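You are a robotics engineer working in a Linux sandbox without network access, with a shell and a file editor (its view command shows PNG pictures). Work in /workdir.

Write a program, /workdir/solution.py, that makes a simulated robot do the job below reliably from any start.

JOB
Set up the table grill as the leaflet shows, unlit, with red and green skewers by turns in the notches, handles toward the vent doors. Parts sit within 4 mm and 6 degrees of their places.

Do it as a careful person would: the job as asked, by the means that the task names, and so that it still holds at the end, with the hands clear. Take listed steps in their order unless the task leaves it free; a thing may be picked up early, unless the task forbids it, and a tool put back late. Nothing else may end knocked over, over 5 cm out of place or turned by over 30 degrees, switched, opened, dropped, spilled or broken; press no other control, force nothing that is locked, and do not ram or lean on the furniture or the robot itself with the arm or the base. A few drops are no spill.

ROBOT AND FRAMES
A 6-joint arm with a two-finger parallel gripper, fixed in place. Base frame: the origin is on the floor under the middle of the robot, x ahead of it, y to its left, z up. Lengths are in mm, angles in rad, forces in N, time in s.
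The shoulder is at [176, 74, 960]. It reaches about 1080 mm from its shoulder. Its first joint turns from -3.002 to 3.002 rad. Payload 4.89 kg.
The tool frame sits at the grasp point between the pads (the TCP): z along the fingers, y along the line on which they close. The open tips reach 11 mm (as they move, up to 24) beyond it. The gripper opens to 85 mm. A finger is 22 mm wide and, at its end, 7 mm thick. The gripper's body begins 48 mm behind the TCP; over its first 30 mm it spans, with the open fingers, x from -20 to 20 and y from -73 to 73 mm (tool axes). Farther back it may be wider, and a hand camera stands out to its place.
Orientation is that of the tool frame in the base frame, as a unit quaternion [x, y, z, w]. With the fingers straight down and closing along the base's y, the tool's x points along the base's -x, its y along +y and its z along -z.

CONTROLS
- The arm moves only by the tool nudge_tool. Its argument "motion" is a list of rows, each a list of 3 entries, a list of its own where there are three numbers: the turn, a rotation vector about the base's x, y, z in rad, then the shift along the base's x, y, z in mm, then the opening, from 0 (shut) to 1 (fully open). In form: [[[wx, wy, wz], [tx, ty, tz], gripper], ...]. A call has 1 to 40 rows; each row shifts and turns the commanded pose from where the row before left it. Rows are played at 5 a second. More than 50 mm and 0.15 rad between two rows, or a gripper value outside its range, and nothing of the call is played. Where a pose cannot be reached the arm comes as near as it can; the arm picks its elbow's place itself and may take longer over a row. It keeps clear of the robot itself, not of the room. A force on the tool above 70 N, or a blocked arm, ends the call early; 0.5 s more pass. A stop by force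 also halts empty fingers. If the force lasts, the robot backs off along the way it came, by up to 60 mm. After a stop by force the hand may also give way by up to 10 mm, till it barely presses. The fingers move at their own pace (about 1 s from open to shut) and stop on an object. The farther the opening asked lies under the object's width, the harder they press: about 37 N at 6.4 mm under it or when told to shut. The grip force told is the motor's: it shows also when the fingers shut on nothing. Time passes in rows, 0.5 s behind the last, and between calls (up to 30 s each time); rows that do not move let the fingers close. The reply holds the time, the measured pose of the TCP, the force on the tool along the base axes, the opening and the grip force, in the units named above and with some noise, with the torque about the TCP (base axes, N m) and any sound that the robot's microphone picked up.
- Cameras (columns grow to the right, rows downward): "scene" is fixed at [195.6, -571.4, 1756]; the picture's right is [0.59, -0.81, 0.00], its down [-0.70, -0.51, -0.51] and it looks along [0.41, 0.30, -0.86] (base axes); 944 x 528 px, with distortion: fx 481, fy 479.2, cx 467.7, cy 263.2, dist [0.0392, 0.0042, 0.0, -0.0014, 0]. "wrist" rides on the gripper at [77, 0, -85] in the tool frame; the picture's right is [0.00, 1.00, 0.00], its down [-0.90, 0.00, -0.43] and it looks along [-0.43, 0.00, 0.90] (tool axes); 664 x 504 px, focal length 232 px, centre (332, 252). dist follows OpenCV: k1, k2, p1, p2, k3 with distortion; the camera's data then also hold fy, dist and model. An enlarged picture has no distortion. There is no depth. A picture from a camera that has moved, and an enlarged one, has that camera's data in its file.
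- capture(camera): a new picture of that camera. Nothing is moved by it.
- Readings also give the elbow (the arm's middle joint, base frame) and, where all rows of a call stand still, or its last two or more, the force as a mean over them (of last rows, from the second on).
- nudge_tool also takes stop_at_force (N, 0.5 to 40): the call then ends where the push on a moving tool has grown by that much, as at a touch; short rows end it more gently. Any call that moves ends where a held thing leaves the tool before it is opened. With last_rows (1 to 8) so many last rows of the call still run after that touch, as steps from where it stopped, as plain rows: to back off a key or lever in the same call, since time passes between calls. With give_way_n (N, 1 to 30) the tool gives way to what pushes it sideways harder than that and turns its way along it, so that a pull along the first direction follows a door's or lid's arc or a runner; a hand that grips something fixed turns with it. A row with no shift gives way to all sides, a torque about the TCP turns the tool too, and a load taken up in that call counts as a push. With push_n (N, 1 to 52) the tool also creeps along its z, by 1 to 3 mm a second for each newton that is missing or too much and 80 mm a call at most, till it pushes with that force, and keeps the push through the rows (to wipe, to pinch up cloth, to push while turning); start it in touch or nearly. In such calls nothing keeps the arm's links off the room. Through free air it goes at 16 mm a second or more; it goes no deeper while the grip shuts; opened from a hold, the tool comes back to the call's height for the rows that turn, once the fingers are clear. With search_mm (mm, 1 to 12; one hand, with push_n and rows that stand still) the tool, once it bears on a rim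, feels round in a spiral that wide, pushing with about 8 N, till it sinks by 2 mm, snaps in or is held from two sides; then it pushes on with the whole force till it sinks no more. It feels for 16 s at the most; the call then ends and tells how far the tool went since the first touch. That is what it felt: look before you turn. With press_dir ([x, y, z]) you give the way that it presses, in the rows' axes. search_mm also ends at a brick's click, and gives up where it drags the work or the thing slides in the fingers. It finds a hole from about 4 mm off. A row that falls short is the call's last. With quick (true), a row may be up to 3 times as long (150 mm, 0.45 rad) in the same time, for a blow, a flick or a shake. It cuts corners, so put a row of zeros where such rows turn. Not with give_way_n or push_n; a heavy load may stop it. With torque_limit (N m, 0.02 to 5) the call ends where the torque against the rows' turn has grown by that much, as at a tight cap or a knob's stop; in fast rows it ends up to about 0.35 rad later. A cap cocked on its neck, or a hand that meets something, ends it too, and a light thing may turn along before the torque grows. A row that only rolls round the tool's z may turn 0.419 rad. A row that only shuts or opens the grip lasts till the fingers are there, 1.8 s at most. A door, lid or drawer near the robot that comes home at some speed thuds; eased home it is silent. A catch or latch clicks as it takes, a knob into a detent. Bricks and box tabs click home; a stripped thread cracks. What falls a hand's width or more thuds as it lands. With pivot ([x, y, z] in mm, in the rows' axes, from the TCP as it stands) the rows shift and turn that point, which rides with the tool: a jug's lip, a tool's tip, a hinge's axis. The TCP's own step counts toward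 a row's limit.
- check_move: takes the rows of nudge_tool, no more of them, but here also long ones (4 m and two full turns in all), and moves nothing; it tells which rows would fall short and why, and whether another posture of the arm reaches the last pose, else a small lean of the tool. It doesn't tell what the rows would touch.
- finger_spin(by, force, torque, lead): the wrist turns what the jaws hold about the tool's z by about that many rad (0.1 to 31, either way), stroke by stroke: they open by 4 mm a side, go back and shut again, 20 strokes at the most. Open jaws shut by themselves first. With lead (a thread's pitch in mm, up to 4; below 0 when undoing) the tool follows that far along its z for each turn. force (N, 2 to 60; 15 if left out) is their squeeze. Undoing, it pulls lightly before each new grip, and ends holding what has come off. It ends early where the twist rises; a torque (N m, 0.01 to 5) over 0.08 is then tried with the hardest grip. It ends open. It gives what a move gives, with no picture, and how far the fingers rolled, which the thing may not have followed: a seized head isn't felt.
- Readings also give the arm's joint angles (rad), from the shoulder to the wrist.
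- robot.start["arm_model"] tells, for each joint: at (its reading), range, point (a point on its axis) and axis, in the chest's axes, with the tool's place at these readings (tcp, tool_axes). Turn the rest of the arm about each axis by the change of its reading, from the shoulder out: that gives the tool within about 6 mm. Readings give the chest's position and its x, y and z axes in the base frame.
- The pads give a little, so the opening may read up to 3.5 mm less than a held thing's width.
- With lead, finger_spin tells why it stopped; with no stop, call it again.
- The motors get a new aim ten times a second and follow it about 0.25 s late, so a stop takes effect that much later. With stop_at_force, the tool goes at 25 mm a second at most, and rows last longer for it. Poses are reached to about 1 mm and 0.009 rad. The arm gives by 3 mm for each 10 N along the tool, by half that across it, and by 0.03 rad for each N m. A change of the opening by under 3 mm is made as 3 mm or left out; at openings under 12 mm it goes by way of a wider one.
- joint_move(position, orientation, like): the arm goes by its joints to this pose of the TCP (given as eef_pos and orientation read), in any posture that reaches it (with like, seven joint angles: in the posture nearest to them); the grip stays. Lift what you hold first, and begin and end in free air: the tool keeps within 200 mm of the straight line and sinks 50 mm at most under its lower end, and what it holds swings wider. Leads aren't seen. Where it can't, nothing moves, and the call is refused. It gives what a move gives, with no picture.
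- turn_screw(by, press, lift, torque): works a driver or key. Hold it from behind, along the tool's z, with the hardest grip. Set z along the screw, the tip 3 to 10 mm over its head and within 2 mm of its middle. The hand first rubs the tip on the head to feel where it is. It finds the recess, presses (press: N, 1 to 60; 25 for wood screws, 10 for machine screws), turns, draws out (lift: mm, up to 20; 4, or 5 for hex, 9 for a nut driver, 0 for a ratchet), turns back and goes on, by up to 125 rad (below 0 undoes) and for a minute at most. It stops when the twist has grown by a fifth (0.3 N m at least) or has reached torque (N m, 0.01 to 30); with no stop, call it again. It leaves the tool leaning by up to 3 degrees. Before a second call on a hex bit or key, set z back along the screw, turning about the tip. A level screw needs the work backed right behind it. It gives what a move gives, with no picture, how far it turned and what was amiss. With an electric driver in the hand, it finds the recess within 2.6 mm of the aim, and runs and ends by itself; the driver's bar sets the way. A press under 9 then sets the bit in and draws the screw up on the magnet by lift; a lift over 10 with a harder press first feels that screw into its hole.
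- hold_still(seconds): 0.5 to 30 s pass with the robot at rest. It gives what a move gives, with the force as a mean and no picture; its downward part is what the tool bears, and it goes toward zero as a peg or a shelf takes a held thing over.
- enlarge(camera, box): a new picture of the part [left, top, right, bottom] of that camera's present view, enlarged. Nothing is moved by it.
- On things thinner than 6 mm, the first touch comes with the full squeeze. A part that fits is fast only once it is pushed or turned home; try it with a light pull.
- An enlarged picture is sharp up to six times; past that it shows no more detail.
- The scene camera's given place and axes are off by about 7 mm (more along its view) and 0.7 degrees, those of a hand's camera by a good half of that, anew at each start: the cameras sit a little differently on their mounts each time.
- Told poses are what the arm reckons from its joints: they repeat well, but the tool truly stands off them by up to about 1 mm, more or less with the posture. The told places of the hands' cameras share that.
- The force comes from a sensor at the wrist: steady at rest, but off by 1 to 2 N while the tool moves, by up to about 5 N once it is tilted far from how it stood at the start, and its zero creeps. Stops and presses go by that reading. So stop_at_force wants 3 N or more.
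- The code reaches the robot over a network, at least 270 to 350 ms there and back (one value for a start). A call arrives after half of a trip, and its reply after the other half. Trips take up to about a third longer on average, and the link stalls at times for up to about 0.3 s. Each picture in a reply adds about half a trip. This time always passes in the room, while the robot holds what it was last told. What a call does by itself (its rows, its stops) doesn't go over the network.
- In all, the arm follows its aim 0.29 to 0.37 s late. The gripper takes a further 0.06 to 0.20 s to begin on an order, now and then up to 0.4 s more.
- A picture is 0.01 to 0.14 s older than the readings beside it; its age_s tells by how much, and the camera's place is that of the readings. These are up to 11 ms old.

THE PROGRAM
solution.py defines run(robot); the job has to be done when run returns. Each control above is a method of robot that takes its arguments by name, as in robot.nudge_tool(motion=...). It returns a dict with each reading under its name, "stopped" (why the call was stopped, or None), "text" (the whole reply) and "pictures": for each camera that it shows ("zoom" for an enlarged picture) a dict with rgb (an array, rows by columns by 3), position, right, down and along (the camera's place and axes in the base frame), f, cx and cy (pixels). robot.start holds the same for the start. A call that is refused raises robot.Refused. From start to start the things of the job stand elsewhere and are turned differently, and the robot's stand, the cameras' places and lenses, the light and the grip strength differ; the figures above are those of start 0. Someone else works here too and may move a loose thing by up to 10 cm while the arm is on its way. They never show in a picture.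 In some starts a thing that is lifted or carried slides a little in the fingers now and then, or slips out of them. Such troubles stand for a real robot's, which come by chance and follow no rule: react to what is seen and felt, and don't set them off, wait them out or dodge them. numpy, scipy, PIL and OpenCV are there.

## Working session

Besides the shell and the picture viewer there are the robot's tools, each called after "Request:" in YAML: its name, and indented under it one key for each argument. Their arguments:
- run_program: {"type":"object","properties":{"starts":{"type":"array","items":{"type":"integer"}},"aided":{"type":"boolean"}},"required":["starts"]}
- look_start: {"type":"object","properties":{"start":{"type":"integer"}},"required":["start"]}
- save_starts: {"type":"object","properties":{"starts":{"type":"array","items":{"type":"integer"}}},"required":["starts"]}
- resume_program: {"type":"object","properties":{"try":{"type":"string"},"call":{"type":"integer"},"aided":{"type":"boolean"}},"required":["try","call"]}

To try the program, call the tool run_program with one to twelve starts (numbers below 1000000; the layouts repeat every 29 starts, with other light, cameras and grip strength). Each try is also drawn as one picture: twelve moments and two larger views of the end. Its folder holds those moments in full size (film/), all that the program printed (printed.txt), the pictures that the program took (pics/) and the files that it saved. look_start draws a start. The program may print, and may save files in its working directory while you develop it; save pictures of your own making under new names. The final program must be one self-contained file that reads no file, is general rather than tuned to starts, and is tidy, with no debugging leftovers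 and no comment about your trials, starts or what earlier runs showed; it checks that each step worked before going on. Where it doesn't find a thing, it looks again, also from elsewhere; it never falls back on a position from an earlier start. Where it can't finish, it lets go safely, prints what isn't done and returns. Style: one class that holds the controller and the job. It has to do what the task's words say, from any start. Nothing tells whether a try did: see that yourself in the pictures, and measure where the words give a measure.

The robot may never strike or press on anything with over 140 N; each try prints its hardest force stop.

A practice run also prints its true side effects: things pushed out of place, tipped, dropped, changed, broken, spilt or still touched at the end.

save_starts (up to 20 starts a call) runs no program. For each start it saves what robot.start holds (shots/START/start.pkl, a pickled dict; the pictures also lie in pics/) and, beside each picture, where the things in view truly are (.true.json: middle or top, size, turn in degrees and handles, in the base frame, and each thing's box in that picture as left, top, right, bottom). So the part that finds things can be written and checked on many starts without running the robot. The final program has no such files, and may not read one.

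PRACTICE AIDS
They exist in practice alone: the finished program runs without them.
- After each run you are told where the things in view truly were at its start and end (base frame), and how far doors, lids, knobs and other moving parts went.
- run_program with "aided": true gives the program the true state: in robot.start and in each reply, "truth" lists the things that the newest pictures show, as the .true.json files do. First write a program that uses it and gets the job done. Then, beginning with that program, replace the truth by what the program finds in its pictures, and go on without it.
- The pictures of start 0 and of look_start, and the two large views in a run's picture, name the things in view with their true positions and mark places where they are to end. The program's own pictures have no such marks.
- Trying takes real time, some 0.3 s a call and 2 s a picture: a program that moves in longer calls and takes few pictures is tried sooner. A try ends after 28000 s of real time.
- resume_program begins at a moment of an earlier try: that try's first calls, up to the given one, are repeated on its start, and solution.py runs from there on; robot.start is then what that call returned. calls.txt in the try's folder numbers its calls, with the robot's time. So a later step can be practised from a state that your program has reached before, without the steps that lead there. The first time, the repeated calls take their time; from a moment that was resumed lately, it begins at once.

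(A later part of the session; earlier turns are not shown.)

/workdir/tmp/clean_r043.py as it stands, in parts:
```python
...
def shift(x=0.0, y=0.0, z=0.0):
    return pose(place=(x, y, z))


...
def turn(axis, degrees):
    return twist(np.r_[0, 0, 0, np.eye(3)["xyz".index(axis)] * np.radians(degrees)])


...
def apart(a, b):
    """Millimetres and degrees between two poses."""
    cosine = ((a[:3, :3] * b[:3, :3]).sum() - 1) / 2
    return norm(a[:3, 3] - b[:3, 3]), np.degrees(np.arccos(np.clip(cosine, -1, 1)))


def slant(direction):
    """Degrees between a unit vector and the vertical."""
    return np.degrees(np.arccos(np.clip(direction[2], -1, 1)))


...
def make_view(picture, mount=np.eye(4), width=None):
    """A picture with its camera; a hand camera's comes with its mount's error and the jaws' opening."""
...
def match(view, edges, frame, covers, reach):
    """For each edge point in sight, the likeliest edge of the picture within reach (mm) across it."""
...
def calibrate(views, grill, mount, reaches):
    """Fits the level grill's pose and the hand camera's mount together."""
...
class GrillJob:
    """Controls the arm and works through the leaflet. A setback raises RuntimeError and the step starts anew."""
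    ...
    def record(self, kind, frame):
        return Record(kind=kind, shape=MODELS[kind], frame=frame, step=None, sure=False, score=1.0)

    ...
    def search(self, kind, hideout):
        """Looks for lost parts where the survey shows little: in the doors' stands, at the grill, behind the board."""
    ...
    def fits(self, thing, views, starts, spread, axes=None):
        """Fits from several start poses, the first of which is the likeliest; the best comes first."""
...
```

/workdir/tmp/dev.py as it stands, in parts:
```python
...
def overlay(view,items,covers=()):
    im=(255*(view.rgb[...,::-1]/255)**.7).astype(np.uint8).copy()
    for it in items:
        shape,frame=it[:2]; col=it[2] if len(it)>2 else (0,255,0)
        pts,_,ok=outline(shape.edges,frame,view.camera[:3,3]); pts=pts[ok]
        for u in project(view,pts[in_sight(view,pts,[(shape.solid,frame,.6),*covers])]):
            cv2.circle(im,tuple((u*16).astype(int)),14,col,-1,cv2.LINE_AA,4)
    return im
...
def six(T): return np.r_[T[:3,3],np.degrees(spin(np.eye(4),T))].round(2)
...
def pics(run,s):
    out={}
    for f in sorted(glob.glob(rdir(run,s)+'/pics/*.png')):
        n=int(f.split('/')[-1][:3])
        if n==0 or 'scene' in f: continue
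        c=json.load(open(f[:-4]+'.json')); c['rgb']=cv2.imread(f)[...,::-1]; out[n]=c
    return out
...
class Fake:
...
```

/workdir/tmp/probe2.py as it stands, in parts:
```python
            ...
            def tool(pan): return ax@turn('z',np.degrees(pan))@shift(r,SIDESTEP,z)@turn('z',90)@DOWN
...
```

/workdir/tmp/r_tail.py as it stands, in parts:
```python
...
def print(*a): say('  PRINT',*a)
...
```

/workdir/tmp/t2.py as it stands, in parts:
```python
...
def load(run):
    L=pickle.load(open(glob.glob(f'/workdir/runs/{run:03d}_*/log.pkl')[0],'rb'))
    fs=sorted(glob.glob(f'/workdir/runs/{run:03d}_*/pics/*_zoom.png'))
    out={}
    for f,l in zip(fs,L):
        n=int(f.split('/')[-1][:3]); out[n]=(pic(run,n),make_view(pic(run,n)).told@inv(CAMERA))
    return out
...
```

```bash
cd /workdir; cat runs/043_start1633/printed.txt; grep -n "" runs/043_start1633/calls.txt | sed -n '1,3p;330,470p' | cut -c1-200
```

```text
Setback: found no way to take the red skewer
Setback: found no way to take the red skewer
Setback: the fingers touched something on their way down
Setback: the fingers touched something on their way down
Setback: the fingers touched something on their way down
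Setback: the fingers touched something on their way down
Setback: the fingers touched something on their way down
Setback: the fingers touched something on their way down
Setback: the fingers touched something on their way down
Setback: the fingers touched something on their way down
Not in place: red skewer, green skewer
1:1 1.4 s check_move
2:2 6.1 s nudge_tool
3:3 6.5 s enlarge
330:330 700.3 s nudge_tool
331:331 702.1 s nudge_tool
332:332 704.4 s nudge_tool
333:333 706.1 s nudge_tool
334:334 706.6 s check_move
335:335 711.1 s nudge_tool
336:336 711.6 s enlarge
337:337 712.3 s check_move
338:338 716.9 s nudge_tool
339:339 717.3 s enlarge
340:340 720.9 s check_move
341:341 726.1 s nudge_tool
342:342 726.5 s enlarge
343:343 728.9 s nudge_tool
344:344 730.6 s nudge_tool
345:345 733.3 s nudge_tool
346:346 735.9 s nudge_tool
347:347 737.5 s nudge_tool
348:348 739.4 s nudge_tool
349:349 741.5 s nudge_tool
350:350 741.9 s check_move
351:351 748.5 s nudge_tool
352:352 748.9 s enlarge
353:353 750.0 s enlarge
354:354 751.6 s nudge_tool
355:355 752.1 s enlarge
356:356 753.2 s enlarge
357:357 754.8 s nudge_tool
358:358 756.2 s nudge_tool
359:359 757.6 s nudge_tool
360:360 759.0 s nudge_tool
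361:361 760.4 s nudge_tool
362:362 764.9 s nudge_tool
363:363 766.7 s nudge_tool
364:364 768.5 s nudge_tool
365:365 770.3 s nudge_tool
366:366 772.5 s nudge_tool
367:367 772.9 s enlarge
368:368 775.3 s check_move
369:369 780.9 s nudge_tool
370:370 781.3 s enlarge
371:371 783.7 s nudge_tool
372:372 785.3 s nudge_tool
373:373 788.1 s nudge_tool
374:374 790.0 s nudge_tool
375:375 791.6 s nudge_tool
376:376 793.4 s nudge_tool
377:377 793.8 s check_move
378:378 797.6 s nudge_tool
379:379 798.1 s capture
380:380 800.2 s nudge_tool
381:381 800.6 s capture
382:382 802.8 s nudge_tool
383:383 804.2 s nudge_tool
384:384 805.6 s nudge_tool
385:385 807.0 s nudge_tool
386:386 808.4 s nudge_tool
387:387 809.8 s nudge_tool
388:388 812.8 s nudge_tool
389:389 814.9 s nudge_tool
390:390 816.6 s nudge_tool
391:391 818.5 s nudge_tool
392:392 820.9 s nudge_tool
393:393 821.4 s enlarge
394:394 822.4 s check_move
395:395 825.8 s nudge_tool
396:396 826.2 s enlarge
397:397 828.6 s nudge_tool
398:398 830.2 s nudge_tool
399:399 833.0 s nudge_tool
400:400 835.4 s nudge_tool
401:401 837.0 s nudge_tool
402:402 838.8 s nudge_tool
403:403 839.3 s check_move
404:404 842.5 s nudge_tool
405:405 842.9 s capture
406:406 845.0 s nudge_tool
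407:407 845.4 s capture
408:408 847.5 s nudge_tool
409:409 848.9 s nudge_tool
410:410 850.3 s nudge_tool
411:411 851.7 s nudge_tool
412:412 853.1 s nudge_tool
413:413 854.6 s nudge_tool
414:414 857.6 s nudge_tool
415:415 859.3 s nudge_tool
416:416 861.1 s nudge_tool
417:417 862.9 s nudge_tool
418:418 865.1 s nudge_tool
419:419 865.5 s enlarge
420:420 866.5 s check_move
421:421 870.1 s nudge_tool
422:422 870.6 s enlarge
423:423 872.6 s nudge_tool
424:424 874.1 s nudge_tool
425:425 877.0 s nudge_tool
426:426 879.3 s nudge_tool
427:427 880.9 s nudge_tool
428:428 882.8 s nudge_tool
429:429 884.8 s nudge_tool
430:430 885.2 s check_move
431:431 892.8 s nudge_tool
432:432 893.2 s enlarge
433:433 894.2 s capture
434:434 895.8 s nudge_tool
435:435 896.2 s enlarge
436:436 897.0 s capture
437:437 898.6 s nudge_tool
438:438 900.0 s nudge_tool
439:439 901.4 s nudge_tool
440:440 904.8 s nudge_tool
441:441 906.9 s nudge_tool
442:442 908.7 s nudge_tool
443:443 910.5 s nudge_tool
444:444 912.3 s nudge_tool
445:445 912.6 s enlarge
446:446 913.6 s check_move
447:447 917.2 s nudge_tool
448:448 917.6 s enlarge
449:449 920.0 s nudge_tool
450:450 921.7 s nudge_tool
451:451 924.5 s nudge_tool
452:452 926.2 s nudge_tool
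453:453 928.0 s nudge_tool
454:454 928.4 s check_move
455:455 932.9 s nudge_tool
456:456 933.2 s enlarge
457:457 933.9 s enlarge
458:458 935.6 s nudge_tool
459:459 937.0 s nudge_tool
460:460 938.5 s nudge_tool
461:461 939.9 s nudge_tool
462:462 941.2 s nudge_tool
463:463 942.7 s nudge_tool
464:464 945.1 s nudge_tool
465:465 947.0 s nudge_tool
466:466 948.8 s nudge_tool
467:467 950.6 s nudge_tool
468:468 953.0 s nudge_tool
469:469 953.4 s enlarge
470:470 954.0 s check_move
```

View /workdir/runs/043_start1633/film.png

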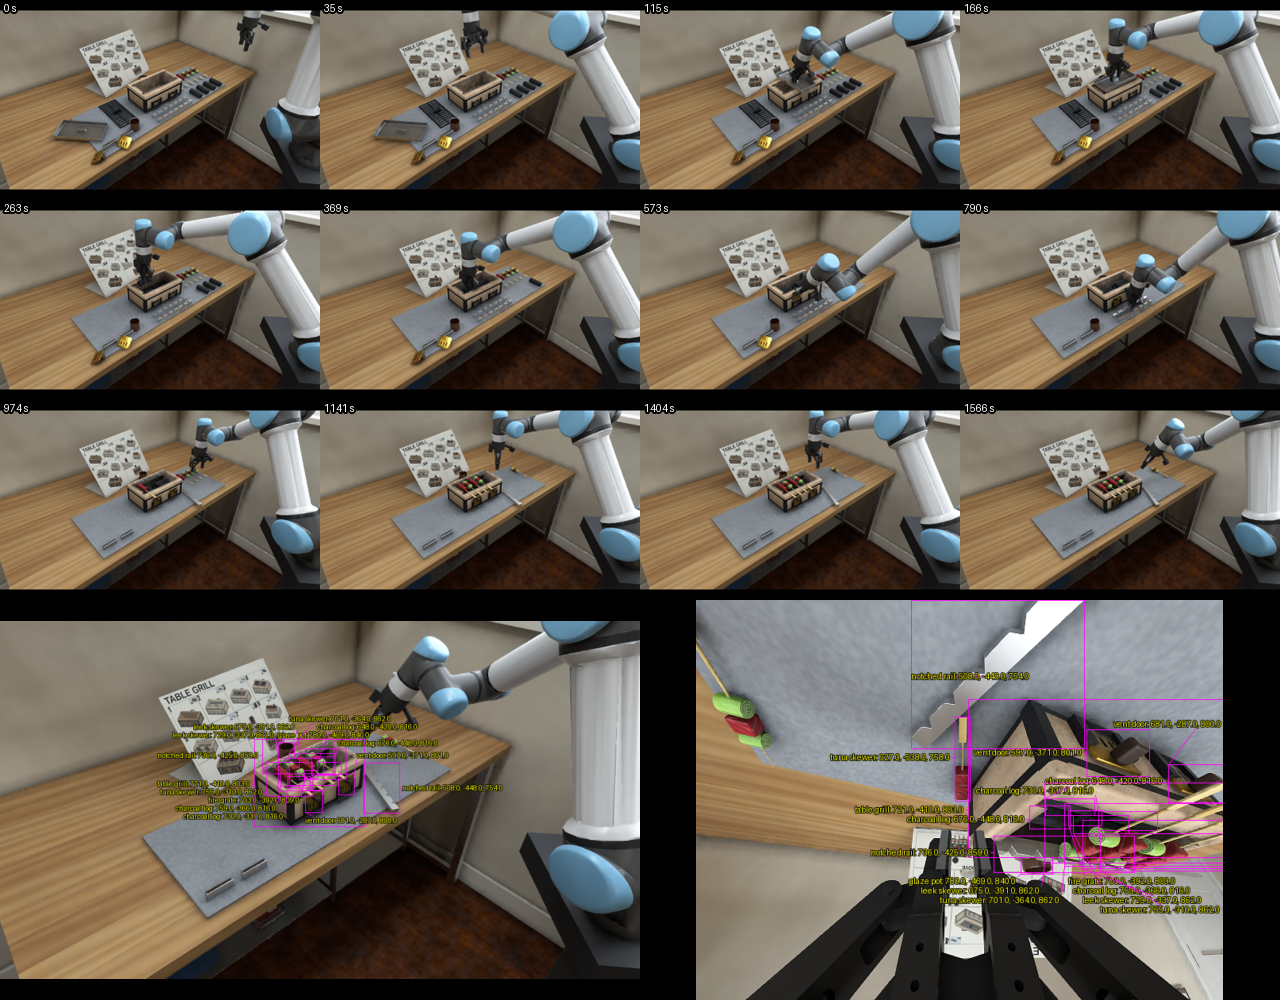

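```bash
cd /workdir; ls runs/043_start1633/pics | grep png | tr '\n' ' ' | cut -c1-3000; cat tmp/mon.py
```

```text
000_scene.png 000_wrist.png 004_zoom.png 008_zoom.png 012_zoom.png 016_zoom.png 020_zoom.png 024_zoom.png 028_zoom.png 031_zoom.png 035_zoom.png 038_zoom.png 042_zoom.png 046_zoom.png 058_zoom.png 069_zoom.png 073_zoom.png 076_zoom.png 087_zoom.png 090_zoom.png 104_zoom.png 108_zoom.png 118_zoom.png 119_zoom.png 122_zoom.png 123_zoom.png 136_zoom.png 140_zoom.png 151_zoom.png 152_zoom.png 168_zoom.png 171_zoom.png 182_zoom.png 183_zoom.png 196_zoom.png 199_zoom.png 210_zoom.png 211_zoom.png 223_zoom.png 226_zoom.png 237_zoom.png 238_zoom.png 253_zoom.png 257_zoom.png 260_zoom.png 263_zoom.png 266_zoom.png 270_zoom.png 273_zoom.png 277_zoom.png 288_zoom.png 297_zoom.png 300_zoom.png 304_zoom.png 314_zoom.png 315_zoom.png 317_zoom.png 318_zoom.png 331_zoom.png 335_zoom.png 345_zoom.png 355_zoom.png 358_zoom.png 361_zoom.png 372_zoom.png 381_zoom.png 385_zoom.png 388_zoom.png 398_zoom.png 399_zoom.png 402_zoom.png 403_zoom.png 414_zoom.png 417_zoom.png 427_wrist.png 429_wrist.png 441_zoom.png 444_zoom.png 454_wrist.png 456_wrist.png 468_zoom.png 471_zoom.png 482_zoom.png 483_wrist.png 485_zoom.png 486_wrist.png 495_zoom.png 498_zoom.png 507_zoom.png 508_zoom.png 520_zoom.png 523_zoom.png 526_zoom.png 530_zoom.png 538_zoom.png 539_zoom.png 547_zoom.png 550_zoom.png 564_zoom.png 565_zoom.png 574_zoom.png 577_zoom.png 589_zoom.png 590_zoom.png 600_zoom.png 603_zoom.png 606_zoom.png 609_zoom.png 612_zoom.png 615_zoom.png 619_zoom.png 622_zoom.png 625_zoom.png 628_zoom.png 631_zoom.png 643_zoom.png 646_zoom.png 649_zoom.png 652_zoom.png 655_zoom.png 658_zoom.png 670_zoom.png 673_zoom.png 676_zoom.png 679_zoom.png 682_zoom.png 685_zoom.png 693_zoom.png 696_zoom.png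 699_zoom.png 706_zoom.png 709_zoom.png 712_zoom.png 719_zoom.png 722_zoom.png 726_zoom.png 733_zoom.png 736_zoom.png 739_zoom.png 742_zoom.png 745_zoom.png 748_zoom.png 756_zoom.png 759_zoom.png 762_zoom.png 769_zoom.png 772_zoom.png 775_zoom.png 782_zoom.png 785_zoom.png 788_zoom.png 
import sys,glob,cv2,numpy as np
d=sys.argv[1]; rows=[]
for n in sys.argv[2:]:
    f=glob.glob(f'/workdir/runs/{d}/pics/{int(n):03d}_*.png')[0]
    im=cv2.resize(cv2.imread(f),(498,378),interpolation=cv2.INTER_AREA); cv2.putText(im,n,(5,20),0,.7,(0,255,255),2); rows.append(im)
while len(rows)%3: rows.append(rows[0]*0)
cv2.imwrite('/workdir/tmp/m.png',np.vstack([np.hstack(rows[i:i+3]) for i in range(0,len(rows),3)]))
```

```bash
cd /workdir; python3 tmp/mon.py 043_start1633 417 427 441 444 454 456 468 471 482 483 495 498
```

```text
(no output)
```

View /workdir/tmp/m.png

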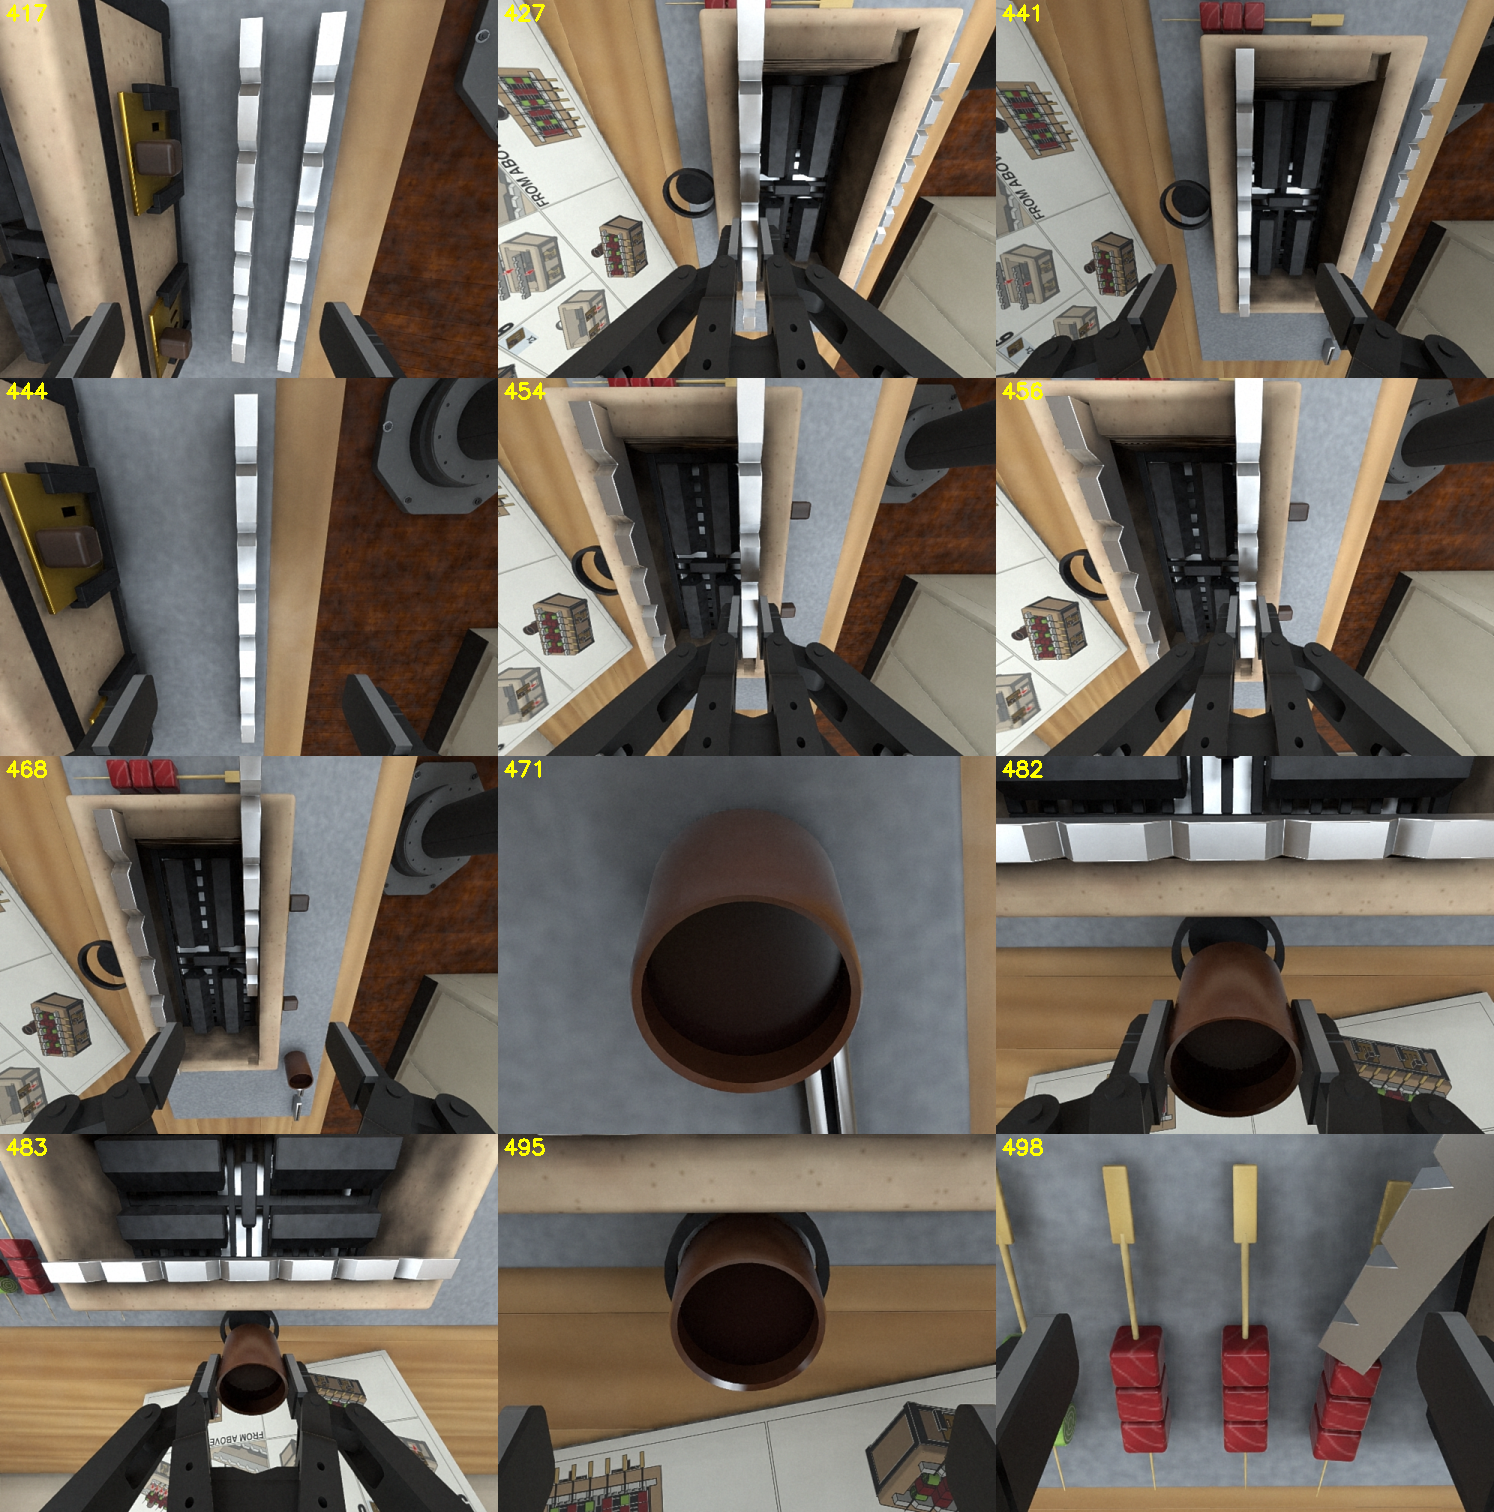

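```bash
cd /workdir; cat tmp/t26.py | head -40; cat resume2.sh; cat src/dev_base.py; cat tmp/e2.py; ls runs/043_start1633/pics | grep -v png | head -3; cat runs/043_start1633/pics/454_wrist.json
```

```text
exec(open('t15.py').read().split("if __name__")[0])
import glob
def last(run,s,k=-1): return restore(run,s,int(sorted(glob.glob(rdir(run,s)+'/snap*'))[k][-8:-4]))
if __name__=='__main__':
  for s in (42,44,38,34):
    j=last(20,s); print('==',s,[ (t.kind[:4],six(inv(j.grill)@t.frame)[[0,1,5]].round().tolist()) for t in j.things if t.kind in('mat','rail','glaze pot','vent door') and not t.step])
    for th in [t for t in j.things if t.kind=='vent door' and not t.step]:
        oth=j.others(th); F=th.frame
        print(' door',six(inv(j.grill)@F),[p and round(p.cost,1) for p in j.staging(th,STEPS[7],oth)],bool(j.seating(th,STEPS[7],oth)))
        rows=[]
        for g in EDGE_GRIPS[0]:
            tool=F@g.taken; st=j.strain(tool,80)
            if st==np.inf: continue
            w=j.leeway(tool,g.width,oth,(10,7,4.5,3),(0,12,30,60))
            if w.room<=0: continue
            hand=hand_model(round(w.opening)); own=[round(j.gap(hand,raised(tool,h),[th]),1) for h in (0,10,20,35)]
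            rows.append((round(min(w.room,j.room(tool,g.width,oth)+1,1.6*min(own)),1),round(slant(-tool[:3,2])),round(g.cost,1),round(w.room,1),w.opening,round(j.room(tool,g.width,oth),1),min(own)))
        print('  ',len(rows),sorted(rows)[::-1][:5])
#!/bin/bash
# resume2.sh START DONE_STEPS LAST_STEP : dev build that goes on from a moment of a clean try
cd /workdir; (cat tmp/e2.py; echo "RS,RK,RE=$1,$2,$3"; cat tmp/r2.py) > tmp/r_tail.py; ./build.sh tmp/r_tail.py


# ======== DEV
import pickle, time, json, traceback
np.set_printoptions(suppress=True,precision=2,linewidth=200)
def six(T): return np.r_[T[:3,3],np.degrees(spin(np.eye(4),T))].round(2)
class Spy:
    def __init__(s,robot):
        s.robot=robot; s.start=robot.start; s.Refused=robot.Refused; s.n=0; s.truth=robot.start.get('truth'); s.last=robot.start; s.log=[]
    def __getattr__(s,name):
        f=getattr(s.robot,name)
        def call(**kw):
            r=f(**kw); s.n+=1
            if r.get('truth'): s.truth=r['truth']
            if 'eef_pos' in r: s.last=r
            s.log.append((name,kw,{k:v for k,v in r.items() if k!='pictures'}))
            if r.get("stopped") and "as was asked" not in r["stopped"]: say('    [%d] stopped:'%s.n,r['stopped'][:110],r.get('contact_force'),r.get('ft_torque'))
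            for l in r['text'].split('\n'):
                if 'sound' in l.lower() or 'heard' in l.lower(): say('    [%d]'%s.n,l)
            return r
        return call
    def save(s): pickle.dump(s.log,open('log.pkl','wb'))
LOG=open('dev.txt','w')
def say(*a): LOG.write(' '.join(map(str,a))+chr(10)); LOG.flush()
SKEW={}
class Dev(GrillJob):
    def G(s,T): return six(inv(s.grill)@T)
    def tag(s): return f"[{s.robot.n} t{s.robot.last.get('clock',0):.0f}]"
    def find_grill(s):
        super().find_grill(); pickle.dump((s.grill,s.mount),open('cal.pkl','wb'))
    def way_to(s,goal,height=0):
        n=len(s.robot.log); r=super().way_to(goal,height)
        for l in s.robot.log[n:]:
            if l[2].get('would fall short'): say(s.tag(),' VET',bool(r),len(l[1]['motion']),round(getattr(posture(goal,s.shoulder),'pan',9),2),l[2]['would fall short'][:130])
        if r is None and n==len(s.robot.log): say(s.tag(),' NOROUTE')
        return r
    def snap(s):
        pickle.dump(dict(n=s.robot.n,grill=s.grill,mount=s.mount,biases=s.biases,opening=s.opening,things=[(t.kind,t.frame,next((i for i,q in enumerate(STEPS) if q is t.step),None),t.sure) for t in s.things]),open(f'snap{s.robot.n:04d}.pkl','wb'))
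    def install(s,step):
        s.snap(); say(s.tag(),'INSTALL',step.kind,six(step.seat)[:2])
        try: return super().install(step)
        except RuntimeError as e: say(s.tag(),'   SETBACK',e); raise
    def take_stock(s,views):
        super().take_stock(views); say(s.tag(),' stock',' '.join(f"{t.kind[:5]}:{t.score:.2f}" for t in s.parts() if not t.step))
    def search(s,kind,h):
        n=len(s.things); super().search(kind,h); say(s.tag(),' search_grill',[(s.G(t.frame),round(t.score,2)) for t in s.things[n:]])
    def locate(s,thing):
        try: return super().locate(thing)
        finally: say(s.tag(),' locate',s.G(thing.frame),round(thing.score,2))
    def shove(s,thing,stroke):
        say(s.tag(),' SHOVE',thing.kind,round(stroke.cost,1),s.G(thing.frame),s.G(stroke.landed),'lean',round(slant(-stroke.path[0][:3,2]))); super().shove(thing,stroke)
    def slide(s,thing,p):
        say(s.tag(),f" slide c{p.cost:.1f} in {p.entry.room:.1f}@{p.entry.opening:.0f} out {p.exit.room:.1f}@{p.exit.opening:.0f}",s.G(thing.frame)); super().slide(thing,p)
    def insert(s,step,p):
        k=next(i for i,q in enumerate(STEPS) if q is step)
        if k in SKEW: p.goal.frame=s.grill@shift(*SKEW.pop(k))@inv(s.grill)@p.goal.frame; say('   SKEWED',k)
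        super().insert(step,p)
    def confirm(s,thing):
        f=thing.frame
        try: super().confirm(thing)
        finally: say(s.tag(),' approach',round(s.lastscore,2),six(inv(f)@thing.frame))
    def pick(s,thing,p):
        a=thing.frame@p.grip.taken; b=p.goal.frame@p.grip.held; f=thing.frame
        say(s.tag(),f" plan c{p.cost:.1f} w{p.grip.width} lean {slant(-a[:3,2]):.0f}/{slant(-b[:3,2]):.0f} roll {posture(a,s.shoulder).roll:.1f}/{posture(b,s.shoulder).roll:.1f} in {p.entry.room:.1f} out {p.exit.room:.1f}@{p.exit.opening:.0f} lift {p.lift} at",s.G(f)[:3])
        super().pick(thing,p); say(s.tag(),' picked width',s.width,'cmd',round(s.opening,1),'N',s.squeeze)
    lastscore=0
    def fits(s,thing,views,starts,spread,axes=None):
        r=super().fits(thing,views,starts,spread,axes); s.lastscore=r[0].score; return r
    def sight_grill(s,views,covers):
        r=super().sight_grill(views,covers); s.gscore=agreement(MODELS['grill'],r,views,covers); return r
    def regard(s,*a):
        h=s.held.frame; r=super().regard(*a); pads=shift(z=tip_reach(s.held.grip.width)-6)
        if not s.held.grip.gentle: say(s.tag(),' regard',round(s.lastscore,2),'slide',six(inv(pads)@s.held.frame@inv(h)@pads))
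        return r
    def aim(s,seat):
        r=super().aim(seat); say(s.tag(),' grill',round(s.gscore,2),s.G(r)[[0,1,2,5]]); return r
    def lower(s,*legs,**k):
        a=s.tool; r=super().lower(*legs,**k)
        if r or s.held: say(s.tag(),' lower',r,round(sum(l[0] for l in legs),1),'went',(s.grill[:3,:3].T@(s.tool[:3,3]-a[:3,3])).round(1),'F',s.robot.last['contact_force'],*(['thing',s.G(s.tool@s.held.frame)] if s.held else []))
        return r
    def seated(s,thing,step,views,*a):
        r=super().seated(thing,step,views,*a); seat=s.grill@step.seat
        say(s.tag(),' seated',thing.kind,len(views),r,round(thing.score,2),six(inv(seat)@nearest_twin(thing.shape,thing.frame,seat))); return r
    def release(s,o,**k):
        super().release(o,**k); s.released=len(s.robot.log)
    def review(s,*a):
        s.snap(); return super().review(*a)
NAMES={'charcoal log':'log','notched rail':'rail','tuna skewer':'red skewer','leek skewer':'green skewer'}
def verdict(spy,j):
    if not spy.truth: return
    n0=getattr(j,'released',0); spy.capture(camera='scene'); T=[]
    for name,kw,r in spy.log[n0:][::-1]:
        for t in r.get('truth') or []:
            if not any(t['name']==u['name'] and norm(np.array(t['centre'])-u['centre'])<8 for u in T): T.append(t)
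    g=[t for t in T if t['name']=='table grill'][0]; out=[]
    d=np.array(g['centre'])-carry(j.grill,(0,25,55)); say('grill error',-d.round(1))
    G=shift(*(d-np.clip(d,-.3,.3)*(1,1,0)))@j.grill; R=[]
    for st in STEPS:
        want=carry(st.seat,MODELS[st.kind].middle)*1
        if st.kind=='log': want[1]=np.sign(want[1])*20
        ts=[(carry(inv(G),t['centre'])-want,t) for t in T if NAMES.get(t['name'],t['name'])==st.kind]
        ts=[p for p in ts if norm(p[0])<18]
        if not ts: out.append(st.kind[:3]+' ?'); continue
        d,t=min(ts,key=lambda p:norm(p[0])); yaw=(t['yaw']-g['yaw']+90)%180-90
        R.append((st.kind,want,d,yaw,t['tilt'])); pickle.dump(R,open('verdict.pkl','wb'))
        out.append(f"{st.kind[:3]} {norm(d):.1f}"+(f"{d.round(1).tolist()}" if norm(d)>2.2 else '')+(f" y{yaw:.0f}" if abs(yaw)>1.5 and st.kind not in('log','glaze pot') else '')+(f" t{t['tilt']}" if t['tilt']%90>3 else ''))
    say('VERDICT',' | '.join(out))
def print(*a): say('  PRINT',*a)
def run(robot):
    robot=Spy(robot); j=Dev(robot)
    try: j.work()
    except Exception: traceback.print_exc()
    try: verdict(robot,j)
    except Exception: say(traceback.format_exc())
    robot.save()
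000_scene.json
000_wrist.json
004_zoom.json
{"position": [616.5, -412.8, 996.6], "right": [-0.707, 0.7072, -0.0035], "down": [0.6375, 0.6395, 0.4297], "along": [0.306, 0.3016, -0.903], "f": 231.6, "cx": 332.0, "cy": 252.0, "age_s": 0.037}
```

```bash
cd /workdir; cat tmp/t15.py | head -40; cat tmp/r2.py
```

```text
exec(open('dev.py').read())
def restore(run,s,n):
    d=pickle.load(open(rdir(run,s)+f'/snap{n:04d}.pkl','rb')); j=GrillJob(Fake(s)); j.grill,j.mount,j.biases=d['grill'],d['mount'],d['biases']
    for k,f,st,u in d['things']:
        t=j.record(k,f); t.step=None if st is None else STEPS[st]; t.sure=u; j.things.append(t)
    log=pickle.load(open(rdir(run,s)+'/log.pkl','rb')); off=log[0][2].get('first',0)
    j.note([r for a,b,r in log[:n-off] if 'eef_pos' in r][-1]); return j
if __name__=='__main__':
    j=restore(9,10,128); th=[t for t in j.things if t.kind=='vent door' and not t.step][0]
    p=j.staging(th,STEPS[7],j.others(th)); goal=raised(th.frame@p.grip.taken,65)
    hub = j.grill @ shift(0, -60, CRUISE + 90) @ turn("z", 90) @ DOWN
    print(posture(j.tool,j.shoulder).roll,posture(goal,j.shoulder).roll,j.route(j.tool,hub) is None,j.route(hub,goal) is None)
    C=hand_model(85).corners
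    for way in crossings(hub,goal):
        way=[raised(q,max(0,j.grill[2,3]+CRUISE-carry(q,C)[:,2].min())) for q in way]
        print([None if a is None else (round(a.roll,1),round(a.bend,1)) for a in [posture(q,j.shoulder) for q in way[::max(1,len(way)//8)]+way[-1:]]])
def run(robot):
    robot=Spy(robot); now=robot.start
    st=dict(pickle.load(open(f'/workdir/shots/{RS%29}/start.pkl','rb')))
    r=robot.hold_still(seconds=0.5); st.update({k:v for k,v in r.items() if k!='pictures'})
    st['pictures']={c:robot.capture(camera=c)['pictures'][c] for c in ('scene','wrist')}
    robot.start=st; j=Dev(robot); j.find_grill(); j.find_grill=lambda: None
    for s in STEPS[:RK]:
        t=j.record(s.kind,j.grill@s.seat); t.step=s; t.sure=True; j.things.append(t)
    rev=j.review; j.review=lambda steps,o: steps is FUEL and any(j.done(s) for s in TRIM) or rev(steps,o)
    try:
        if RE: j.complete(STEPS[:RE])
        else: j.work()
    except Exception: traceback.print_exc()
    try: verdict(robot,j)
    except Exception: say(traceback.format_exc())
    robot.save()
```

```bash
cd /workdir/tmp; cat dev.py | head -40; cat > t60.py <<'EOF'
import subprocess
exec(open('t15.py').read().split("if __name__")[0])
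def clean_job(run,s):
    P=pics(run,s); ns=sorted(n for n in P if n>0)
    j=GrillJob(Fake(s%29))
    return j,P,ns
EOF
```

```text
import sys, glob, json, pickle, time
exec(open('/workdir/src/a_models.py').read()); exec(open('/workdir/src/b_vision.py').read())
from mont import mont
np.set_printoptions(suppress=True,precision=2,linewidth=170)
def pic(run,n):
    f=glob.glob(f'/workdir/runs/{run:03d}_*/pics/{n:03d}_*.png')[0]
    c=json.load(open(f[:-4]+'.json')); c['rgb']=cv2.imread(f)[...,::-1]; return c
def overlay(view,items,covers=()):
    im=(255*(view.rgb[...,::-1]/255)**.7).astype(np.uint8).copy()
    for it in items:
        shape,frame=it[:2]; col=it[2] if len(it)>2 else (0,255,0)
        pts,_,ok=outline(shape.edges,frame,view.camera[:3,3]); pts=pts[ok]
        for u in project(view,pts[in_sight(view,pts,[(shape.solid,frame,.6),*covers])]):
            cv2.circle(im,tuple((u*16).astype(int)),14,col,-1,cv2.LINE_AA,4)
    return im
def true_grill(s):
    g=json.load(open(f'/workdir/shots/{s}/pics/000_scene.true.json'))['things'][0]
    return shift(*g['centre'][:2],748)@turn('z',g['yaw'])@shift(0,-25,0)
def six(T): return np.r_[T[:3,3],np.degrees(spin(np.eye(4),T))].round(2)
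def rdir(run,s): return f'/workdir/runs/{run:03d}_start{s}'
def pics(run,s):
    out={}
    for f in sorted(glob.glob(rdir(run,s)+'/pics/*.png')):
        n=int(f.split('/')[-1][:3])
        if n==0 or 'scene' in f: continue
        c=json.load(open(f[:-4]+'.json')); c['rgb']=cv2.imread(f)[...,::-1]; out[n]=c
    return out
def sheet(run,s,ns,cols=3,scale=1.0,out='/workdir/tmp/m.png'):
    mont([glob.glob(rdir(run,s)+f'/pics/{n:03d}_*.png')[0] for n in ns],out,cols,scale)
exec(open('/workdir/src/c_job.py').read())
class Fake:
    def __init__(s,n): s.start=pickle.load(open(f'/workdir/shots/{n%29}/start.pkl','rb'))
def job(run,s):
    j=GrillJob(Fake(s)); j.grill,j.mount=pickle.load(open(rdir(run,s)+'/cal.pkl','rb')); j.things=[j.record('grill',j.grill)]; return j
NAMES={'charcoal log':'log','notched rail':'rail','tuna skewer':'red skewer','leek skewer':'green skewer'}
def truths(run,s):
    out=[]
    for name,kw,r in pickle.load(open(rdir(run,s)+'/log.pkl','rb')):
        for t in r.get('truth') or []:
            if not any(t['centre']==u['centre'] for u in out): out.append(t)
```

```bash
cd /workdir/tmp; cat > cj.py <<'EOF'
exec(open('dev.py').read())
def clean_job(run,s,gx,gy,yaw):
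    P=pics(run,s); ns=sorted(P); j=GrillJob(Fake(s))
    V=[make_view(P[n],np.eye(4),85) for n in ns[:6]]
    g=shift(gx,gy,748)@turn('z',yaw)@shift(0,-25,0)
    j.grill,j.mount=calibrate(V,g,np.eye(4),(9,9,7,5,4,3,2,1.5,1,1)); j.things=[j.record('grill',j.grill)]
    return j,P
def G(T): return six(inv(j.grill)@T).round(1).tolist()
EOF
cat > t60.py <<'EOF'
exec(open('cj.py').read())
j,P=clean_job(43,1633,721,-410,-135)
th=j.record('rail',np.eye(4)); sh=th.shape; ims=[]
for n,w,y,z in ((417,85,-135,0),(444,85,-175,0),(427,12,46.5,124),(454,12,-46.5,124),(456,12,-46.5,116),(468,85,-46.5,100)):
    v=make_view(P[n],j.mount,w); print(n,'tool',G(v.tool)[:3],round(slant(-v.tool[:3,2])))
    starts=[j.grill@shift(x,y+dy,z)@turn('y',p) for x in range(-60,61,6) for dy in ((0,) if z else (-20,-15,-10,-5,0,5,10,15,20)) for p in ((0,-3,3,-6,6) if z else (0,))]
    F=j.fits(th,[v],starts,(3,2,2,1,3,2)); seen=[]
    for f in F:
        if all(apart(f.frame,o.frame)[0]>5 for o in seen): seen.append(f)
    for f in seen[:4]: print('    ',round(f.score,2),G(f.frame))
    ims.append(overlay(v,[(sh,seen[0].frame)]))
cv2.imwrite('m.png',cv2.resize(np.vstack([np.hstack(ims[:3]),np.hstack(ims[3:6])]),None,fx=.9,fy=.9,interpolation=cv2.INTER_AREA))
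EOF
OMP_NUM_THREADS=1 python3 t60.py
```

```text
417 tool [0.1, -134.7, 117.6] 14
     0.83 [-0.5, -127.4, -0.3, 0.1, -0.0, 0.0]
     0.75 [-38.7, -127.2, -0.4, 0.8, 0.3, 0.1]
     0.75 [36.0, -125.8, -3.3, 3.4, 2.0, 0.2]
     0.69 [-7.0, -125.3, -6.4, 3.5, 0.3, 0.0]
444 tool [0.1, -168.6, 102.9] 0
     0.88 [-0.4, -166.9, -0.5, 1.3, 0.1, 0.0]
     0.83 [37.7, -167.9, -0.2, -1.4, -0.1, 0.0]
     0.79 [-36.7, -168.0, 1.0, -1.6, -1.5, 0.0]
     0.78 [13.3, -166.9, -0.3, 1.3, 0.1, 0.0]
427 tool [0.1, 46.8, 161.7] 0
     0.78 [0.6, 47.8, 124.0, 2.0, -0.3, 0.1]
     0.78 [38.6, 47.9, 124.1, 2.2, -0.2, 0.1]
     0.71 [-35.3, 47.6, 125.4, 1.7, -0.8, 0.2]
     0.69 [-6.8, 47.9, 120.2, 2.6, -1.0, 0.2]
454 tool [-0.3, -45.9, 162.2] 0
     0.64 [-2.3, -44.7, 127.4, 2.0, 2.8, -0.0]
     0.63 [38.5, -44.7, 121.1, 2.2, -5.0, 0.3]
     0.63 [50.4, -44.8, 123.4, 1.6, -0.4, -0.0]
     0.6 [60.6, -44.6, 123.6, 2.1, 1.1, -0.0]
456 tool [1.5, -46.9, 155.7] 1
     0.63 [38.1, -46.4, 116.1, 1.2, 0.1, 0.1]
     0.6 [0.1, -46.4, 116.2, 1.3, 0.2, 0.1]
     0.6 [51.5, -46.3, 116.0, 1.4, 1.0, 0.0]
     0.59 [43.4, -46.2, 115.0, 1.6, 0.6, 0.1]
468 tool [1.4, -46.5, 201.1] 1
     0.64 [47.6, -46.0, 102.2, 1.3, -4.1, 0.4]
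     0.64 [34.4, -46.2, 101.0, 0.8, -3.2, 0.3]
     0.62 [59.9, -45.9, 101.2, 1.3, -5.0, 0.4]
     0.59 [30.6, -46.1, 96.7, 1.2, -3.1, 0.4]
```

View /workdir/tmp/m.png

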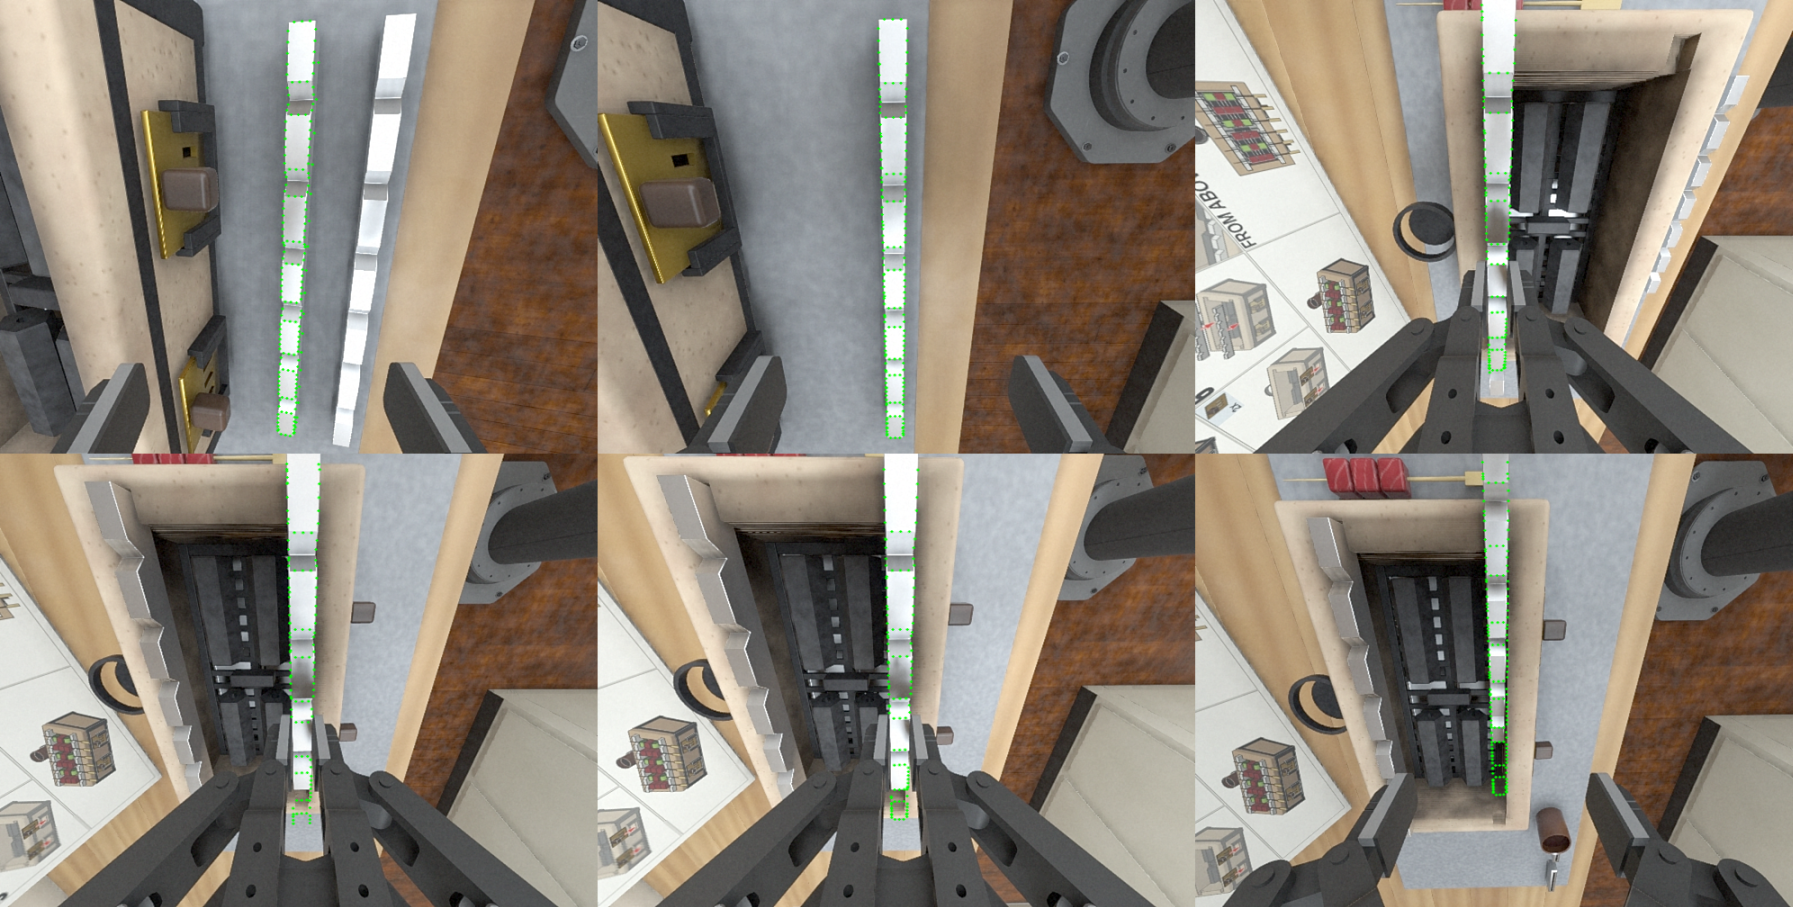

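```bash
cd /workdir/tmp; ls -d ../runs/*/log.pkl | tail -40 | tr '\n' ' '; cat > t61.py <<'EOF'
import pickle,glob,re,sys,numpy as np
np.set_printoptions(suppress=True,precision=3,linewidth=170)
for d in sorted(glob.glob('../runs/03[5-9]_*/dev.txt'))[-6:]:
    L=open(d).read().split('\n'); log=pickle.load(open(d[:-7]+'log.pkl','rb')); kind=None; seen=set()
    for l in L:
        m=re.search(r'INSTALL (\D+) \[',l)
        if m: kind=m.group(1)
        m=re.match(r'\[(\d+) t\d+\]\s+picked',l)
        if m and (kind=='rail' or (kind not in seen and d==sorted(glob.glob('../runs/03[5-9]_*/dev.txt'))[-2])):
            seen.add(kind); n=int(m.group(1)); R=[r for a,b,r in log[:n] if 'contact_force' in r]
            print(d[8:20],kind,' | '.join(f"{r['contact_force']} {r['ft_torque']}" for r in (R[-6],R[-5],R[-1])))
EOF
python3 t61.py
```

```text
../runs/022_start62/log.pkl ../runs/022_start64/log.pkl ../runs/022_start65/log.pkl ../runs/022_start66/log.pkl ../runs/022_start68/log.pkl ../runs/022_start70/log.pkl ../runs/022_start72/log.pkl ../runs/022_start75/log.pkl ../runs/022_start76/log.pkl ../runs/023_start87/log.pkl ../runs/023_start91/log.pkl ../runs/023_start94/log.pkl ../runs/024_start104/log.pkl ../runs/024_start87/log.pkl ../runs/024_start94/log.pkl ../runs/024_start98/log.pkl ../runs/025_start104/log.pkl ../runs/025_start87/log.pkl ../runs/025_start94/log.pkl ../runs/025_start98/log.pkl ../runs/028_start25/log.pkl ../runs/028_start28/log.pkl ../runs/031_start25/log.pkl ../runs/031_start28/log.pkl ../runs/031_start54/log.pkl ../runs/031_start57/log.pkl ../runs/033_start54/log.pkl ../runs/033_start57/log.pkl ../runs/033_start83/log.pkl ../runs/033_start86/log.pkl ../runs/034_start54/log.pkl ../runs/035_start54/log.pkl ../runs/036_start112/log.pkl ../runs/036_start115/log.pkl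 ../runs/036_start117/log.pkl ../runs/036_start119/log.pkl ../runs/036_start121/log.pkl ../runs/036_start124/log.pkl ../runs/039_start112/log.pkl ../runs/042_start977/log.pkl 036_start115 rail [0.4, 0.2, 1.7] [-0.02, 0.05, -0.01] | [-0.5, 0.4, 1.8] [-0.04, -0.07, 0.01] | [0.8, -0.4, -0.2] [0.06, 0.11, -0.05]
036_start115 rail [0.7, 0.0, 1.1] [-0.01, 0.1, 0.01] | [0.0, 0.2, 0.7] [-0.06, 0.0, 0.01] | [0.3, -0.3, -1.3] [0.0, 0.05, -0.02]
036_start117 rail [-0.7, 0.2, -0.2] [0.0, -0.08, 0.02] | [-0.6, 0.1, -0.5] [0.01, -0.1, 0.01] | [0.0, 0.4, -2.7] [-0.02, -0.01, -0.01]
036_start117 rail [0.1, 0.4, 0.0] [-0.04, 0.01, 0.03] | [0.1, 0.0, 0.4] [0.03, 0.01, 0.03] | [0.7, 0.4, -2.2] [-0.03, 0.11, 0.01]
036_start119 rail [0.0, 0.5, 1.3] [-0.05, 0.05, 0.02] | [-0.3, 0.6, 1.0] [-0.08, 0.01, 0.02] | [0.1, 0.5, -1.2] [-0.06, 0.06, -0.04]
036_start119 rail [-0.3, 0.2, 1.0] [-0.03, -0.03, 0.02] | [-0.6, 0.0, 1.1] [-0.01, -0.06, 0.02] | [0.1, 0.2, -1.3] [-0.04, 0.04, -0.01]
036_start121 rail [0.9, 0.1, 0.9] [-0.01, 0.14, -0.04] | [0.0, 0.1, 0.9] [0.0, 0.03, -0.01] | [0.7, -0.3, -1.2] [0.04, 0.13, -0.04]
036_start121 rail [0.3, 0.0, 1.1] [0.0, 0.07, 0.03] | [-0.2, -0.5, 0.5] [0.08, 0.0, 0.01] | [-0.3, 0.2, -1.0] [-0.04, -0.03, 0.0]
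036_start124 ash pan [0.1, 0.3, 1.0] [-0.08, 0.02, 0.04] | [0.1, 0.5, 1.0] [-0.09, 0.02, 0.05] | [0.1, 0.4, -2.2] [-0.09, 0.04, 0.02]
036_start124 fire grate [0.4, 0.2, 0.1] [-0.03, 0.04, 0.02] | [0.1, 0.1, 0.2] [-0.02, 0.0, 0.01] | [0.5, -0.3, -4.6] [0.06, 0.06, -0.01]
036_start124 log [0.5, -0.2, 0.4] [0.02, 0.07, 0.01] | [0.5, -0.2, 0.4] [0.04, 0.06, 0.02] | [0.2, -0.6, -0.6] [0.08, 0.03, -0.02]
036_start124 vent door [0.4, -0.4, 1.9] [-0.03, -0.02, 0.02] | [0.5, -0.8, 2.5] [-0.03, -0.04, 0.02] | [0.7, -0.7, 0.9] [0.01, 0.03, 0.02]
036_start124 rail [-0.1, 0.5, 1.1] [-0.08, -0.01, 0.01] | [0.1, 0.1, 0.5] [-0.04, 0.02, 0.04] | [-0.2, 0.8, -1.2] [-0.13, -0.03, -0.01]
036_start124 rail [-0.2, 0.0, 0.6] [-0.01, -0.04, 0.0] | [-0.2, 0.2, 0.7] [-0.04, -0.02, 0.0] | [0.1, 0.2, -1.3] [-0.04, 0.01, -0.01]
036_start124 glaze pot [-0.3, 0.6, 0.6] [-0.09, -0.06, -0.01] | [-0.1, 0.1, 0.2] [-0.01, -0.02, 0.0] | [-0.6, 0.5, -1.3] [-0.09, -0.1, -0.02]
036_start124 red skewer [-0.1, 0.4, 0.7] [-0.05, -0.02, 0.0] | [-0.2, 0.1, 0.4] [-0.03, -0.05, 0.0] | [0.0, 0.3, -0.2] [-0.07, 0.01, -0.02]
036_start124 green skewer [0.2, 0.4, 0.6] [-0.07, 0.01, 0.0] | [0.4, 0.7, 0.7] [-0.12, 0.04, 0.0] | [-0.6, 0.5, 0.0] [-0.09, -0.08, -0.02]
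```

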